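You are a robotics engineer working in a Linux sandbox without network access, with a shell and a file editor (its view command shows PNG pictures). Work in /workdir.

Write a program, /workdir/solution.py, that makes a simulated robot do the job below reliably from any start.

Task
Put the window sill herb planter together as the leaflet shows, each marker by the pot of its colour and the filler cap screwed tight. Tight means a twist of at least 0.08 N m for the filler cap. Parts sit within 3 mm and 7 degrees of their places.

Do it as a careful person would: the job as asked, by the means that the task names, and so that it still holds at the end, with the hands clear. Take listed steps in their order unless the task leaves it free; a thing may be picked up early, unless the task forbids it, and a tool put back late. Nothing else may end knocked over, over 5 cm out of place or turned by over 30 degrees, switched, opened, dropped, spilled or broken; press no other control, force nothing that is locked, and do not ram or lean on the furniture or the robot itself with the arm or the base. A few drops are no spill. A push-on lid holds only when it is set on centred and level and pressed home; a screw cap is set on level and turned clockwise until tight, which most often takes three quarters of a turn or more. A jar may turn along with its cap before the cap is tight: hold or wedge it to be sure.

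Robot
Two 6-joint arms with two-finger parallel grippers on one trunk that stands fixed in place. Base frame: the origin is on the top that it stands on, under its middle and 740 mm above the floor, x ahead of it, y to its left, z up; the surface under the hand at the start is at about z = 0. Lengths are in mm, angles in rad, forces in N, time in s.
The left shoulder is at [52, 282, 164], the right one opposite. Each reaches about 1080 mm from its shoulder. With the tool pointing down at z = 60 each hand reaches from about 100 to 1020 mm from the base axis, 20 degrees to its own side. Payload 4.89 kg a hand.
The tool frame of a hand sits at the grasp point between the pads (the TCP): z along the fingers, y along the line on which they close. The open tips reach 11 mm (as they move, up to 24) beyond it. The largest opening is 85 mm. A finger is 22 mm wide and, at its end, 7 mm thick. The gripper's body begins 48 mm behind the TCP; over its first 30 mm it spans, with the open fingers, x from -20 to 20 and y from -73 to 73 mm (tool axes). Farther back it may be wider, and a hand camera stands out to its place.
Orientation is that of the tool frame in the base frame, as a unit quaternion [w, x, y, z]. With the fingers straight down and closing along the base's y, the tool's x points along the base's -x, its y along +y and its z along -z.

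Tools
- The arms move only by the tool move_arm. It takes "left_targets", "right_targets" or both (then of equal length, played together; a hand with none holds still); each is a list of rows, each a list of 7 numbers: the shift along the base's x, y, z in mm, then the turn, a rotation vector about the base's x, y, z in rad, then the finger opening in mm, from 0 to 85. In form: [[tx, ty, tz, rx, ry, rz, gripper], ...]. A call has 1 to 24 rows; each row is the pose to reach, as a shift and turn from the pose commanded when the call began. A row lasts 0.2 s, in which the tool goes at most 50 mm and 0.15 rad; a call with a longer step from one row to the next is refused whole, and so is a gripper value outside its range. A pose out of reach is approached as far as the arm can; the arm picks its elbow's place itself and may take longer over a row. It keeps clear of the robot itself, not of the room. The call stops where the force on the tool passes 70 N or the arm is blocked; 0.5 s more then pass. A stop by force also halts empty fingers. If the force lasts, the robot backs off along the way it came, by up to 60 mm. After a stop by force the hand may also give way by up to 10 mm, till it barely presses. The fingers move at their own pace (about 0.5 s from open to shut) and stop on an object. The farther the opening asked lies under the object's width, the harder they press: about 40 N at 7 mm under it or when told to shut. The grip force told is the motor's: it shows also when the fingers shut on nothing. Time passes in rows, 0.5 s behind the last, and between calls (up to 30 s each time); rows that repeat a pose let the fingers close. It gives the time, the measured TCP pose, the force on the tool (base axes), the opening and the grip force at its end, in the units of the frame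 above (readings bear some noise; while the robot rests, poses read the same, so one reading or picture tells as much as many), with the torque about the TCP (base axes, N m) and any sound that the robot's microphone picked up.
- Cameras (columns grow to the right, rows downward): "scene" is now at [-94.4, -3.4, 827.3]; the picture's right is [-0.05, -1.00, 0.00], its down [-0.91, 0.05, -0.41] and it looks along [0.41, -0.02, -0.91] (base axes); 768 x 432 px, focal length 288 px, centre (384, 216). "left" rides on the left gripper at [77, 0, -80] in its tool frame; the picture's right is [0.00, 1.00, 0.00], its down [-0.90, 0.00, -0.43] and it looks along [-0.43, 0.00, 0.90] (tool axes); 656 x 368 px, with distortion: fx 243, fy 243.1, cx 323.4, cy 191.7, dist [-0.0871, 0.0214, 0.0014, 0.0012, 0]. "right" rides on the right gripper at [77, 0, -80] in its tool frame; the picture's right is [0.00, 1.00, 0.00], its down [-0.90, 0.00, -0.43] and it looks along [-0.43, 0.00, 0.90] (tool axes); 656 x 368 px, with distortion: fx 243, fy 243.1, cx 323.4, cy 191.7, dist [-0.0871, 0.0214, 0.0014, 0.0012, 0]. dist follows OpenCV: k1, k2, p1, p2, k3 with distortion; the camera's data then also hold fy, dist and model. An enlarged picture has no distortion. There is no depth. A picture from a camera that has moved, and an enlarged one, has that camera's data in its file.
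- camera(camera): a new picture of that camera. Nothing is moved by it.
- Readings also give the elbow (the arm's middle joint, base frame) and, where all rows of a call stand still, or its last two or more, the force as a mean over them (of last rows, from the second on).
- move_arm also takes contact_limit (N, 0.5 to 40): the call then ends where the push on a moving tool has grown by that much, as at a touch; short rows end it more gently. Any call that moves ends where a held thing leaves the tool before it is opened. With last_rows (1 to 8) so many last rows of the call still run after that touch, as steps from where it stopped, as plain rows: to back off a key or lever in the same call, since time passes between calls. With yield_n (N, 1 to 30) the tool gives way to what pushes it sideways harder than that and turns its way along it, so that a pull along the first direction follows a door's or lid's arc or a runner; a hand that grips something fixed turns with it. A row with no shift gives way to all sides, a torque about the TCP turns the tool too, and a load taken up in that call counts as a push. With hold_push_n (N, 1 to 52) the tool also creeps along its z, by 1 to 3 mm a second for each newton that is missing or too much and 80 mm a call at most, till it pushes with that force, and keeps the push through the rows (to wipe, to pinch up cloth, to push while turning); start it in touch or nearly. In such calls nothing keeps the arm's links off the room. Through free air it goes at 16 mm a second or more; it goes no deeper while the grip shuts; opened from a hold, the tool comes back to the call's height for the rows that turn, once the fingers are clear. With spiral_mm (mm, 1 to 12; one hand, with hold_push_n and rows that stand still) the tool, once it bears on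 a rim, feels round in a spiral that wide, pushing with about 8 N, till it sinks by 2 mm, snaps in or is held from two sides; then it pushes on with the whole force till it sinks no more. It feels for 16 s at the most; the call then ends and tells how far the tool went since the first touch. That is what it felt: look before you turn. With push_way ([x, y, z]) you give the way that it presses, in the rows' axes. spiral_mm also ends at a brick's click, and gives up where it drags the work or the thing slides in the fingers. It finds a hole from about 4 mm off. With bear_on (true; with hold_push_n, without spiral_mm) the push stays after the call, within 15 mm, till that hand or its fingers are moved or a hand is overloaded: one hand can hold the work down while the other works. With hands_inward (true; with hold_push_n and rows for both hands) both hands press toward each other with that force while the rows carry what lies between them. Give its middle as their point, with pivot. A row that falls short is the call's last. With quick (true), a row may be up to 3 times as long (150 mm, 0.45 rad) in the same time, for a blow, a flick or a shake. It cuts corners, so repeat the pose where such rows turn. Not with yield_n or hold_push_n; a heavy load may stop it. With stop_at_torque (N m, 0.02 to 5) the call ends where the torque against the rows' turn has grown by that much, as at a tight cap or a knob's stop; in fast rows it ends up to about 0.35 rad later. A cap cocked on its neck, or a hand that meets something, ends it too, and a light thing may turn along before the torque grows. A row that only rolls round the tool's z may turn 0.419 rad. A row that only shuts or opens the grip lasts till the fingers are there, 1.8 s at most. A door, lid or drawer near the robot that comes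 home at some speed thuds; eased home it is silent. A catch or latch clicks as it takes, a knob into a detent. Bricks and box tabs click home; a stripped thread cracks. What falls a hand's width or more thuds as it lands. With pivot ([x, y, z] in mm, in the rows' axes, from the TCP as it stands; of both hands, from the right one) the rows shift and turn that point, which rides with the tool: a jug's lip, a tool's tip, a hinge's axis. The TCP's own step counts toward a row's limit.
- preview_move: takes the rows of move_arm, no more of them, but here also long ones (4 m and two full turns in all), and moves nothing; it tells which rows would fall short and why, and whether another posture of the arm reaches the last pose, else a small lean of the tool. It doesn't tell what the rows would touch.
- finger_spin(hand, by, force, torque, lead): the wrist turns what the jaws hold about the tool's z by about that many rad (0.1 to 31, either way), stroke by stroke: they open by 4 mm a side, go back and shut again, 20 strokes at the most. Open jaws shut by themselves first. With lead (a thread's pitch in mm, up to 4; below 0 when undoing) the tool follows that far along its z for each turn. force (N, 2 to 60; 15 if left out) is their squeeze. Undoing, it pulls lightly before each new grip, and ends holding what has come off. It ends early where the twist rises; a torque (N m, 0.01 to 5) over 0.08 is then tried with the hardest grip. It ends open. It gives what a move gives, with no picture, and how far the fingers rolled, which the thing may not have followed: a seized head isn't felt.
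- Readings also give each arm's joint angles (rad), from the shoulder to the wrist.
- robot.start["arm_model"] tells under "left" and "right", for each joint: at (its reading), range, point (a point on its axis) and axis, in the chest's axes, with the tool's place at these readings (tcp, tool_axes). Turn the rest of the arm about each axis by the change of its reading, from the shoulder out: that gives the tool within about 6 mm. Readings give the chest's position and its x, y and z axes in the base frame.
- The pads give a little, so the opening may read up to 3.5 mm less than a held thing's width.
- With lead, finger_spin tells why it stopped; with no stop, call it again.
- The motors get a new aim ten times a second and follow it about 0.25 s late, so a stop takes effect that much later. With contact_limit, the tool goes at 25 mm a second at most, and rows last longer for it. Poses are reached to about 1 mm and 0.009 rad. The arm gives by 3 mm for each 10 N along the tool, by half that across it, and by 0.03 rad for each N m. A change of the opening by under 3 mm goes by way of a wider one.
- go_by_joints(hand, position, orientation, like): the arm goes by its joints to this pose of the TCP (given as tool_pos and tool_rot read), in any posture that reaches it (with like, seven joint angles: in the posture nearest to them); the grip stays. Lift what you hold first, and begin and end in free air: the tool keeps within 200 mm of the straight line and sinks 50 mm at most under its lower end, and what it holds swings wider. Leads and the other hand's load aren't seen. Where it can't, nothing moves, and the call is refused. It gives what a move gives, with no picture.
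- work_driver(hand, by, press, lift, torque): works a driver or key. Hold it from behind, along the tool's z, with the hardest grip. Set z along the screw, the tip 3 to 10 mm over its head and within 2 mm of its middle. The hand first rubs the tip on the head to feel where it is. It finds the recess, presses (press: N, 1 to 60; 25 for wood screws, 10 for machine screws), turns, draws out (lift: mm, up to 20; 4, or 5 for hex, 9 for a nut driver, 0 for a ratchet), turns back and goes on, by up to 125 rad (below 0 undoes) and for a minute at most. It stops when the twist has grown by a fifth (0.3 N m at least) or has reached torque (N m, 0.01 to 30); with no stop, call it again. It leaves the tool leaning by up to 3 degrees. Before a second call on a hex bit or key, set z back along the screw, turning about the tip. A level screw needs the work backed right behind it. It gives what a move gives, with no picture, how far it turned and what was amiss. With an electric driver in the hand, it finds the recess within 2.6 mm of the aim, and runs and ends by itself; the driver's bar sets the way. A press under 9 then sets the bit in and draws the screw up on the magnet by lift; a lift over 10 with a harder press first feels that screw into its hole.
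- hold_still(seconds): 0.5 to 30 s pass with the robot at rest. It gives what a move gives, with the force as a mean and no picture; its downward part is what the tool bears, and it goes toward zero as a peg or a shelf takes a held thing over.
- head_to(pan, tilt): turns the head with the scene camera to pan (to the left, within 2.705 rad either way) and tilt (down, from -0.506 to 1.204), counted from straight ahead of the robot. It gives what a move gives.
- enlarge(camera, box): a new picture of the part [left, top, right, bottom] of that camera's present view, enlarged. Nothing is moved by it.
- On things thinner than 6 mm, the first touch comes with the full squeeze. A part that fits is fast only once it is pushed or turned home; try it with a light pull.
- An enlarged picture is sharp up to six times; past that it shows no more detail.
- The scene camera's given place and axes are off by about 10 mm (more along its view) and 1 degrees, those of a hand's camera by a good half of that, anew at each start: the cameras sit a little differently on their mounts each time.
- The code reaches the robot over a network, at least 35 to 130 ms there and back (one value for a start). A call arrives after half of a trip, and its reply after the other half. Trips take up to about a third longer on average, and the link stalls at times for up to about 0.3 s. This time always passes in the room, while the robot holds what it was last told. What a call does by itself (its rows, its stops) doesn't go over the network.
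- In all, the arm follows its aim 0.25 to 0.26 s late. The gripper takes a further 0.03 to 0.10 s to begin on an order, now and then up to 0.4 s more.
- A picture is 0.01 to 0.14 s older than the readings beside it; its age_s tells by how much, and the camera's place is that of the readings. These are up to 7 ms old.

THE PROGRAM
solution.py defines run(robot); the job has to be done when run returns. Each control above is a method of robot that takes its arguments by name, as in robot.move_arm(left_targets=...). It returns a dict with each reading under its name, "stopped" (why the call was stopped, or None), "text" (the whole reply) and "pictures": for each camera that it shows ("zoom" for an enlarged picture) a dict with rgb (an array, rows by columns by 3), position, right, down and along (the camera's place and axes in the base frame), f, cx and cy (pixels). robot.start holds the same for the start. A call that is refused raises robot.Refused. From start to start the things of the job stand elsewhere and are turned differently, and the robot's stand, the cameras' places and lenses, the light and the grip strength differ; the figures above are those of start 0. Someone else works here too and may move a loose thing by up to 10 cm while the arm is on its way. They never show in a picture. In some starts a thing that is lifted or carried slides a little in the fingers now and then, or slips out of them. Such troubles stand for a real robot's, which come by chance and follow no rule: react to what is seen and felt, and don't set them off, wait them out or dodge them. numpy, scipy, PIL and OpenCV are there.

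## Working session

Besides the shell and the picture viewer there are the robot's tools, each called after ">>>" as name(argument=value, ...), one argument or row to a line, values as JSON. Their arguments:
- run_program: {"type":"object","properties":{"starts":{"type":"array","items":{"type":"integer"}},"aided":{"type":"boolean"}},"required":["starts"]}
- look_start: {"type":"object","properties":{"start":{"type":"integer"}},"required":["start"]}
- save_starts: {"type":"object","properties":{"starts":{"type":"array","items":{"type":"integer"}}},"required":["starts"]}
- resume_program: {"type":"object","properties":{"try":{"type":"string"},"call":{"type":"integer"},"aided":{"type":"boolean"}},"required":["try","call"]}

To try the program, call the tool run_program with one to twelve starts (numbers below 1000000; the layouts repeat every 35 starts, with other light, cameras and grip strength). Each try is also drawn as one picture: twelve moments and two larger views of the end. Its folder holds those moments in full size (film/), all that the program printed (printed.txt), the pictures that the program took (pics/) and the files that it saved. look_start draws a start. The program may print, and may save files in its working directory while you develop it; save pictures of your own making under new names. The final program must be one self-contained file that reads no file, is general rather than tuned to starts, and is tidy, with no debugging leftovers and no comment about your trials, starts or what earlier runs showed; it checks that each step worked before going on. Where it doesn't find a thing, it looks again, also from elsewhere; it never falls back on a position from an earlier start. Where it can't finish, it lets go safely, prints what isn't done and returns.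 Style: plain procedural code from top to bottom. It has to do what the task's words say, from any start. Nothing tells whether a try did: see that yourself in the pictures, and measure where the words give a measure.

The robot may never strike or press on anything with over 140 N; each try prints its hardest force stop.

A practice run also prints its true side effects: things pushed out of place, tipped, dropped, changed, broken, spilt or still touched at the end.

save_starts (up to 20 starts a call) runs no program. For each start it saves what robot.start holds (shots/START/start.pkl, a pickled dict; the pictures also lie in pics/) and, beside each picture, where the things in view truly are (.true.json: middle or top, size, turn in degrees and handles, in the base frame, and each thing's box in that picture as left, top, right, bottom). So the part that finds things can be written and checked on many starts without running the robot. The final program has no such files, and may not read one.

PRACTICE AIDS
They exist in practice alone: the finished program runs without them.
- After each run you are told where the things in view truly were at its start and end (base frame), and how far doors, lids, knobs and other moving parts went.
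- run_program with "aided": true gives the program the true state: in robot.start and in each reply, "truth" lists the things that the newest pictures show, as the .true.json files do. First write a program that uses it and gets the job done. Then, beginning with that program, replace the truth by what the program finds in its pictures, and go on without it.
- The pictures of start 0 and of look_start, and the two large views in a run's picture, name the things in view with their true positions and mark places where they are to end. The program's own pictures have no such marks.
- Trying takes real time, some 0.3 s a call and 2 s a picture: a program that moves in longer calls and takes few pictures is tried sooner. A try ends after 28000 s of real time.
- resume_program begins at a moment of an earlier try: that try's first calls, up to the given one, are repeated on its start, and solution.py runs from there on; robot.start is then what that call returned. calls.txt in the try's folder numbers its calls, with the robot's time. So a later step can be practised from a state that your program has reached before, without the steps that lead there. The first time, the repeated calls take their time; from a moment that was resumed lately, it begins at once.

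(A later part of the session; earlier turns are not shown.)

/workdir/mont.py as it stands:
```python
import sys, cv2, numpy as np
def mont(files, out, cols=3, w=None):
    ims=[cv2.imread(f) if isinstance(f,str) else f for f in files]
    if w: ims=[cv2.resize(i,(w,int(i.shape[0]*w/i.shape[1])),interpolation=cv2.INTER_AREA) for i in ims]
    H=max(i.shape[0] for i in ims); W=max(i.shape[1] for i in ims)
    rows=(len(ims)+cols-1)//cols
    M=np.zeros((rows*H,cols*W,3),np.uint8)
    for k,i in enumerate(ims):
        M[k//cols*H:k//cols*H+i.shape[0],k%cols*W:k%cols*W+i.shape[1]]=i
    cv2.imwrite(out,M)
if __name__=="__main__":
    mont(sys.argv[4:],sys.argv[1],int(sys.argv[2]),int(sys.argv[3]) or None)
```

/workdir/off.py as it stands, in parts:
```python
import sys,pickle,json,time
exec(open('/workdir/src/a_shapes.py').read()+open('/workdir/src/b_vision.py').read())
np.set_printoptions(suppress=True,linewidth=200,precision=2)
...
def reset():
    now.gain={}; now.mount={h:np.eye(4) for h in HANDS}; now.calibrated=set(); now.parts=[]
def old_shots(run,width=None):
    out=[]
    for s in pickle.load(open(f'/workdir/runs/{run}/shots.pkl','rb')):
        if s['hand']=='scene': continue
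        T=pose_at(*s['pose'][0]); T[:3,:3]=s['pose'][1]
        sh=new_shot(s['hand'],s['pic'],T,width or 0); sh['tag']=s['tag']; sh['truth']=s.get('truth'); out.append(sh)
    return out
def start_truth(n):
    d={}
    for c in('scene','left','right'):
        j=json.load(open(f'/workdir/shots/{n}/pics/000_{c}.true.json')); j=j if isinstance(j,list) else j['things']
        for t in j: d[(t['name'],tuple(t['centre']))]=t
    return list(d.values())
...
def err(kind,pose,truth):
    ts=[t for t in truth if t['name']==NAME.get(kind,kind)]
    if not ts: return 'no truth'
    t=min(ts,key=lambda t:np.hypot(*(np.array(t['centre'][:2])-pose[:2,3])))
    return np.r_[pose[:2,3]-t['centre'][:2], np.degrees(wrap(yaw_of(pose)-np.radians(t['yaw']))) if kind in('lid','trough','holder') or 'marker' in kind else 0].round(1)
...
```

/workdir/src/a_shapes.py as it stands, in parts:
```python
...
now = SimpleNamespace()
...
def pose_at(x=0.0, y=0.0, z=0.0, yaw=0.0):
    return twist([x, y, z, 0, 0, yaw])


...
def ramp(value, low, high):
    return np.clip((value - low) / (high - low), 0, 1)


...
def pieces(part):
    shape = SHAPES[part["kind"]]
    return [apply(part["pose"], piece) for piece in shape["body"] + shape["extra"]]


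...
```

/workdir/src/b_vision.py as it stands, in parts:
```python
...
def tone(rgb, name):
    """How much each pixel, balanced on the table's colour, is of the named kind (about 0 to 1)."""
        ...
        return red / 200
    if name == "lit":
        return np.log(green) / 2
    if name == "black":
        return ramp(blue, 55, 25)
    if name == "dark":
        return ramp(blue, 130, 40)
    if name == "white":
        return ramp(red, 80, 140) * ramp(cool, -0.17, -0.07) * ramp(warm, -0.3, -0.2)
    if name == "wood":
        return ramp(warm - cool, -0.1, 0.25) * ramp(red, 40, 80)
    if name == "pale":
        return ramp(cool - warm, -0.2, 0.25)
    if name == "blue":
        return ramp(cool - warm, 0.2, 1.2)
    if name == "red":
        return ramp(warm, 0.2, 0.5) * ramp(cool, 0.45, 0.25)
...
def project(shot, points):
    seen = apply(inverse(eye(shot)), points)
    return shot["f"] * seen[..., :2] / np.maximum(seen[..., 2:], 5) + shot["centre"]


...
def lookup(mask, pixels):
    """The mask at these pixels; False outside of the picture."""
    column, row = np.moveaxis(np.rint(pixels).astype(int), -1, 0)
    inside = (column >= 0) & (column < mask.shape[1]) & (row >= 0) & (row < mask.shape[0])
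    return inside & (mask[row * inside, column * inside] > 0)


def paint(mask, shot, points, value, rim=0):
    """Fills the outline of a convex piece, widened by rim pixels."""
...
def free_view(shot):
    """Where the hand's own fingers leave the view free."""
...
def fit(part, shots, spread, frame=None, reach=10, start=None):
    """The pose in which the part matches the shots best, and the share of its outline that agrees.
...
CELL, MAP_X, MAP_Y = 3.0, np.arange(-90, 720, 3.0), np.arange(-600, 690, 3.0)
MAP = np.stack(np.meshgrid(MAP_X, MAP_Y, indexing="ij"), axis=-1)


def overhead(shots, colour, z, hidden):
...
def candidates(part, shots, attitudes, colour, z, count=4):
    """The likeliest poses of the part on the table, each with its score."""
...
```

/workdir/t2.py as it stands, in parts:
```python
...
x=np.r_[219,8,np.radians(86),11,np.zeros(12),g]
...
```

View /workdir/v/m.png

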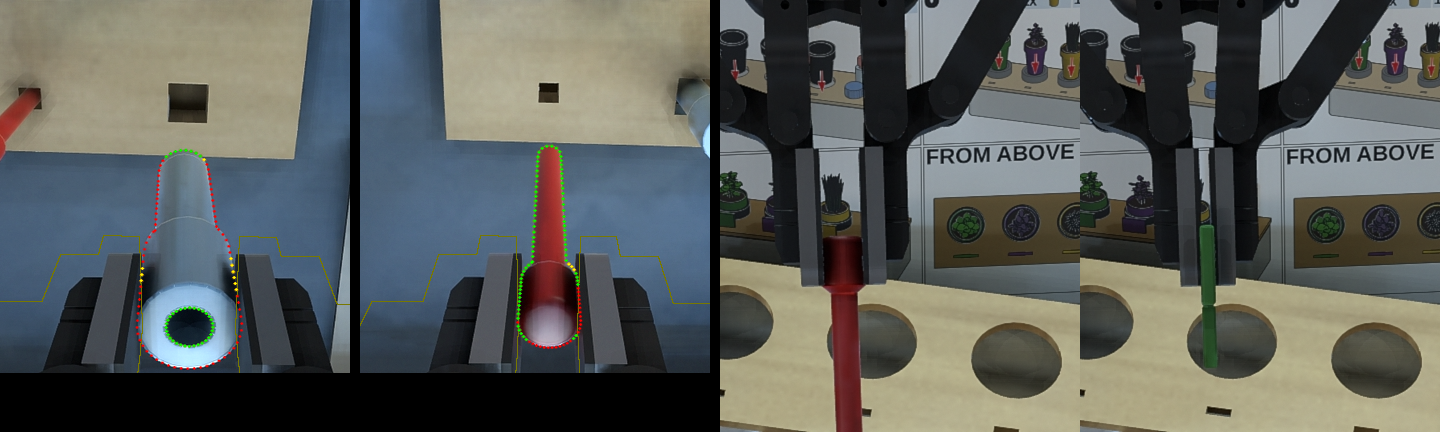

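```bash
cd /workdir && python3 - <<'E'
import pickle,numpy as np,json
for n in (0,1,5):
    s=pickle.load(open(f'shots/{n}/start.pkl','rb'))
    m=s['arm_model']['left']; print(m['at'],m['point'][:2],m['tcp'],m['range'][0],m['range'][6])
P=[]
for n in range(20):
    s=pickle.load(open(f'shots/{n}/start.pkl','rb')); P.append(np.r_[s['left_tool_pos'],s['right_tool_pos'],s['chest position'],s['left_tool_rot']])
P=np.array(P); print(P.min(0),P.max(0))
from off import *
for n in range(20):
    t={x['name']:x for x in start_truth(n)}
    print(n,[ (k[:9],t[k]['centre'][:2],t[k]['yaw']) for k in('planter trough','planter lid','parts holder','leaflet') if k in t],[t[k]['yaw'] for k in t if 'marker' in k])
E
grep -h "rolled\|strokes" runs/008_start0/printed.txt | cut -c1-300; grep -B1 "rolled" runs/008_start0/printed.txt | cut -c1-200 | head
```

```text
[0.05445, -0.11153, 0.0, 1.74027, 1.62892, 1.57045, 0.05428] [[60.0, 420.0, 0.0], [52.5, 282.2, 0.0]] [496.1, 262.0, 157.7] [-2.96706, 2.96706] [-3.05433, 3.05433]
[-0.4105, 0.08552, 0.0, 1.71042, 1.79612, 1.5708, -0.4105] [[60.0, 420.0, 0.0], [115.1, 293.5, 0.0]] [588.9, 504.0, 94.0] [-2.96706, 2.96706] [-3.05433, 3.05433]
[-0.30299, -0.04189, 0.0, 1.66714, 1.62543, 1.5708, -0.30334] [[60.0, 420.0, 0.0], [101.2, 288.3, 0.0]] [552.1, 433.4, 161.3] [-2.96706, 2.96706] [-3.05433, 3.05433]
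[ 4.746e+02  2.061e+02  2.537e+02  4.730e+02 -2.820e+02  2.574e+02
 -2.000e-01 -2.000e-01  1.638e+02  0.000e+00  0.000e+00  1.000e+00
  0.000e+00] [ 6.137e+02  5.601e+02  3.553e+02  6.641e+02 -2.880e+01  3.468e+02
  1.000e-01  1.000e-01  1.642e+02  0.000e+00  1.000e-03  1.000e+00
  0.000e+00]
0 [('planter t', [387.0, -38.0], -89.0), ('planter l', [219.0, 8.0], 86.0), ('parts hol', [442.0, -310.0], -92.0), ('leaflet', [585.0, 21.0], -88.0)] [-92.0, -92.0, -92.0]
1 [('planter t', [337.0, -22.0], -87.0), ('planter l', [182.0, -15.0], 94.0), ('parts hol', [280.0, -283.0], -89.0), ('leaflet', [455.0, 722.0], -90.0)] [-89.0, -89.0, -89.0]
2 [('planter t', [395.0, -20.0], -67.0), ('planter l', [178.0, -47.0], -87.0), ('leaflet', [624.0, -32.0], -89.0)] [-79.0, -79.0, -79.0]
3 [('planter t', [391.0, 35.0], -91.0), ('planter l', [207.0, 85.0], 86.0), ('leaflet', [588.0, 125.0], -94.0)] [-80.0, -80.0, -80.0]
4 [('planter t', [403.0, -9.0], -92.0), ('planter l', [231.0, -1.0], 89.0), ('leaflet', [631.0, -47.0], -90.0)] [-104.0, -104.0, -104.0]
5 [('planter t', [423.0, -14.0], -88.0), ('planter l', [128.0, -96.0], 96.0), ('leaflet', [619.0, -61.0], -87.0)] [-68.0, -68.0, -68.0]
6 [('planter t', [404.0, 47.0], -91.0), ('planter l', [191.0, 104.0], -86.0), ('leaflet', [505.0, 772.0], -90.0)] [-114.0, -114.0, -114.0]
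7 [('planter t', [392.0, 67.0], -95.0), ('planter l', [233.0, 11.0], 94.0), ('parts hol', [419.0, -246.0], -93.0), ('leaflet', [505.0, 822.0], -90.0)] [-93.0, -93.0, -93.0]
8 [('planter t', [388.0, -13.0], -89.0), ('planter l', [200.0, -118.0], -66.0), ('leaflet', [505.0, 722.0], -90.0)] [-96.0, -96.0, -96.0]
9 [('planter t', [386.0, -23.0], -91.0), ('planter l', [219.0, -101.0], -88.0), ('parts hol', [450.0, -336.0], -74.0), ('leaflet', [585.0, 41.0], -86.0)] [-74.0, -74.0, -74.0]
10 [('planter t', [385.0, -34.0], 93.0), ('planter l', [224.0, -69.0], 94.0), ('parts hol', [423.0, -314.0], -79.0), ('leaflet', [622.0, -32.0], -92.0)] [-79.0, -79.0, -79.0]
11 [('planter t', [386.0, -66.0], -98.0), ('planter l', [217.0, 27.0], 97.0), ('leaflet', [615.0, -41.0], -91.0)] [-81.0, -81.0, -81.0]
12 [('planter t', [384.0, 15.0], -88.0), ('planter l', [197.0, -2.0], 115.0), ('leaflet', [625.0, 81.0], -88.0)] [-84.0, -84.0, -84.0]
13 [('planter t', [328.0, 1.0], -89.0), ('planter l', [181.0, 20.0], 87.0), ('leaflet', [610.0, -24.0], -87.0)] [-119.0, -119.0, -119.0]
14 [('planter t', [437.0, -39.0], -96.0), ('planter l', [260.0, 1.0], 90.0), ('leaflet', [631.0, -24.0], -90.0)] [-97.0, -97.0, -97.0]
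15 [('planter t', [401.0, -26.0], -78.0), ('planter l', [222.0, -37.0], 80.0), ('parts hol', [380.0, -314.0], -116.0), ('leaflet', [616.0, -35.0], -91.0)] [-116.0, -116.0, -116.0]
16 [('planter t', [249.0, -97.0], 1.0), ('planter l', [142.0, 198.0], 101.0), ('leaflet', [628.0, -21.0], -91.0)] [-80.0, -80.0, -80.0]
17 [('planter t', [383.0, 36.0], -86.0), ('planter l', [209.0, 41.0], 97.0), ('parts hol', [492.0, -275.0], -91.0), ('leaflet', [505.0, 772.0], -90.0)] [-91.0, -91.0, -91.0]
18 [('planter t', [386.0, -77.0], -90.0), ('planter l', [189.0, -238.0], -85.0), ('parts hol', [358.0, -381.0], -87.0), ('leaflet', [562.0, -129.0], -92.0)] [-87.0, -87.0]
19 [('planter t', [409.0, -68.0], -91.0), ('planter l', [268.0, -73.0], 93.0), ('leaflet', [578.0, -134.0], -90.0)] [-63.0, -63.0, -63.0]
    ['fingers rolled: 9.006', 'strokes: 5']
    ['fingers rolled: 3.56', 'strokes: 4', 'stopped: the twist at the wrist rose to the torque asked for']
 r at [ 372.1 -151.   109.4] err [0. 0. 0.] [0. 0. 0.] w 46.4 0.0 F [-0.6, 0.1, 0.1] T [-0.01, -0.02, -0.01] None  t 90.5
    ['fingers rolled: 9.006', 'strokes: 5']
--
 r at [ 372.1 -150.8  108.1] err [0. 0. 0.] [0. 0. 0.] w 46.4 0.1 F [-0.3, 0.2, 0.3] T [0.02, 0.01, 0.02] the twist at the wrist rose to the torque asked for  t 116.0
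    ['fingers rolled: 3.56', 'strokes: 4', 'stopped: the twist at the wrist rose to the torque asked for']
```

```bash
cd /workdir/src && python3 - <<'E'
s=open('b_vision.py').read()
s=s.replace('''ramp(red, 80, 140) * ramp(cool, -0.17, -0.07) * ramp(warm, -0.3, -0.2)''','''ramp(red, 50, 90) * ramp(warm, -0.24, -0.14) * ramp(cool, -0.22, -0.12) * ramp(cool, 0.22, 0.12)''')
s+='''

def carve(shots):
    """The height up to which the shots leave room for something unknown, in cells of 10 mm."""
    levels = np.arange(10, 281, 10)
    spots = np.stack(np.meshgrid(ROOM_X, ROOM_Y, levels, indexing="ij"), axis=-1).astype(np.float32)
    filled = np.ones(spots.shape[:3], bool)
    for shot in shots:
        clear = (tone(cv2.blur(shot["rgb"], (3, 3)), "table") > 0.4).astype(np.uint8)
        for part in now.parts:
            for solid in pieces(part) if part["pose"] is not None else []:
                paint(clear, shot, solid, 1, rim=5)
        clear = cv2.morphologyEx(clear, cv2.MORPH_OPEN, np.ones((4, 4), np.uint8))
        filled &= ~lookup(clear * free_view(shot), project(shot, spots))
    return (np.cumprod(filled, axis=2) * levels).max(axis=2).astype(np.float32)
'''
s=s.replace('''MAP = np.stack(np.meshgrid(MAP_X, MAP_Y, indexing="ij"), axis=-1)
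''','''MAP = np.stack(np.meshgrid(MAP_X, MAP_Y, indexing="ij"), axis=-1)
ROOM_X, ROOM_Y = np.arange(-200, 851, 10), np.arange(-700, 751, 10)
''')
open('b_vision.py','w').write(s)
E
cat > /workdir/t13.py <<'E'
from off import *
SEARCH={'lid':('wood',13,13,72),'trough':('white',60,0,36),'holder':('wood',26,0,36),'cap':('blue',12,0,1),'chives pot':('yellow',52,0,1),'sage pot':('purple',56,0,1),'basil pot':('green',56,0,1),'cup':('black',57,0,1)}
ims=[]
for n in map(int,sys.argv[1:]):
    reset(); shots=old_shots(f'010_start{n}'); truth=start_truth(n); print('start',n)
    for kind in ['lid','trough','holder','cap','chives pot','sage pot','basil pot','cup','cup','cup']:
        col,z,foot,k=SEARCH[kind]; part=dict(kind=kind,pose=None)
        c=candidates(part,shots,[pose_at(z=foot,yaw=i*np.pi/36) for i in range(k)],col,z,4)
        out=[]
        for s,p in c:
            q=sorted([fit(part,[sh],[10,10,0,0,0,.1*(k>1)],start=p,reach=14)[1] for sh in shots])[::-1]
            out.append(f"{s:.2f}/{q[0]:.2f},{q[1]:.2f}")
        part['pose']=c[0][1]; now.parts.append(part)
        if kind in('lid','trough','cup'): print(f'  {kind:10s}',err(kind,c[0][1],truth),*out)
    h=carve(shots); im=cv2.applyColorMap((h*.9).astype(np.uint8),cv2.COLORMAP_JET); im=cv2.resize(im,None,fx=4,fy=4,interpolation=0)
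    for p in now.parts:
        for s in pieces(p): cv2.polylines(im,[cv2.convexHull(((s[:,1::-1]-[ROOM_Y[0]-5,ROOM_X[0]-5])*.4).astype(np.int32))],True,(255,255,255))
    ims.append(np.ascontiguousarray(im[::-1,::-1]))
mont(ims,'v/m.png',3)
E
cd /workdir && python3 t13.py 1 3 13 15 16 18
```

```text
start 1
  lid        [-5. -3.  1.] 0.73/0.98,0.92 0.49/0.51,0.50 0.36/0.42,0.32 0.35/0.54,0.45
  trough     [  -4.    1. -178.] 0.69/0.95,0.52 0.56/0.95,0.45 0.54/0.55,0.32 0.45/0.60,0.27
  cup        [ 2. -2.  0.] 0.64/0.76,0.75 0.59/0.85,0.67 0.34/0.89,0.81 0.32/0.28,0.18
  cup        [ 1. -2.  0.] 0.59/0.85,0.67 0.34/0.89,0.81 0.32/0.28,0.18 0.32/0.27,0.09
  cup        [-11.   0.   0.] 0.34/0.89,0.81 0.32/0.28,0.18 0.32/0.27,0.09 0.30/0.12,0.05
start 3
  lid        [-3. -4. -1.] 0.69/1.00,0.87 0.47/0.54,0.48 0.36/0.61,0.48 0.31/0.31,0.28
  trough     [  -4.    1. -179.] 0.70/0.69,0.50 0.54/0.41,0.38 0.54/0.78,0.69 0.42/0.37,0.20
  cup        [-1.  3.  0.] 0.62/0.83,0.80 0.53/0.79,0.77 0.53/0.76,0.69 0.37/0.18,0.15
  cup        [-5.  1.  0.] 0.53/0.79,0.77 0.53/0.76,0.69 0.37/0.18,0.15 0.31/0.12,0.00
  cup        [-5.  5.  0.] 0.53/0.76,0.69 0.37/0.18,0.15 0.31/0.12,0.00 0.31/0.25,0.25
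start 13
  lid        [-1.  4. -2.] 0.70/1.00,0.94 0.48/0.51,0.38 0.32/0.57,0.50 0.32/0.29,0.27
  trough     [ -1.   5. 179.] 0.76/0.95,0.66 0.59/0.68,0.50 0.58/0.61,0.49 0.47/0.44,0.32
  cup        [-3. -2.  0.] 0.69/0.73,0.45 0.58/0.62,0.49 0.55/0.77,0.53 0.46/0.31,0.14
  cup        [ 1. -4.  0.] 0.58/0.62,0.49 0.55/0.77,0.53 0.46/0.31,0.14 0.34/0.12,0.00
  cup        [ 1. -2.  0.] 0.55/0.77,0.53 0.46/0.31,0.14 0.34/0.12,0.00 0.33/0.17,0.12
start 15
  lid        [ 0. -2.  0.] 0.79/1.00,1.00 0.52/0.56,0.56 0.41/0.67,0.64 0.33/0.44,0.36
  trough     [ -2.   2. 178.] 0.73/0.84,0.81 0.59/0.61,0.57 0.54/0.55,0.53 0.48/0.51,0.43
  cup        [-3.  0.  0.] 0.64/0.71,0.64 0.58/0.86,0.78 0.56/0.82,0.74 0.33/0.15,0.15
  cup        [ 0. -1.  0.] 0.58/0.86,0.78 0.56/0.82,0.74 0.33/0.15,0.15 0.33/0.10,0.00
  cup        [-1. -4.  0.] 0.56/0.82,0.74 0.33/0.15,0.15 0.33/0.10,0.00 0.30/0.15,0.13
start 16
  lid        [ 5.  0. -1.] 0.69/0.99,0.97 0.47/0.76,0.65 0.36/0.63,0.62 0.31/0.62,0.51
  trough     [ 0. -2. -1.] 0.71/1.00,1.00 0.52/0.75,0.72 0.51/0.87,0.71 0.41/0.21,0.05
  cup        [4. 2. 0.] 0.71/0.72,0.56 0.64/0.53,0.48 0.63/0.74,0.71 0.47/0.63,0.53
  cup        [3. 0. 0.] 0.64/0.53,0.48 0.63/0.74,0.71 0.47/0.63,0.53 0.34/0.22,0.22
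  cup        [2. 1. 0.] 0.63/0.74,0.71 0.47/0.63,0.53 0.34/0.22,0.22 0.32/0.16,0.16
start 18
  lid        [-9. -5.  0.] 0.65/0.95,0.91 0.45/0.62,0.56 0.31/0.70,0.63 0.29/0.45,0.42
  trough     [  -8.  -10. -180.] 0.56/1.00,1.00 0.49/0.72,0.58 0.44/0.73,0.62 0.41/0.46,0.30
  cup        [ 0. -1.  0.] 0.55/0.86,0.68 0.52/0.82,0.80 0.50/0.80,0.74 0.47/0.56,0.56
  cup        [-2. -3.  0.] 0.52/0.82,0.80 0.50/0.80,0.74 0.47/0.56,0.56 0.34/0.11,0.00
  cup        [-2. -1.  0.] 0.50/0.80,0.74 0.47/0.56,0.56 0.34/0.11,0.00 0.32/0.16,0.12
```

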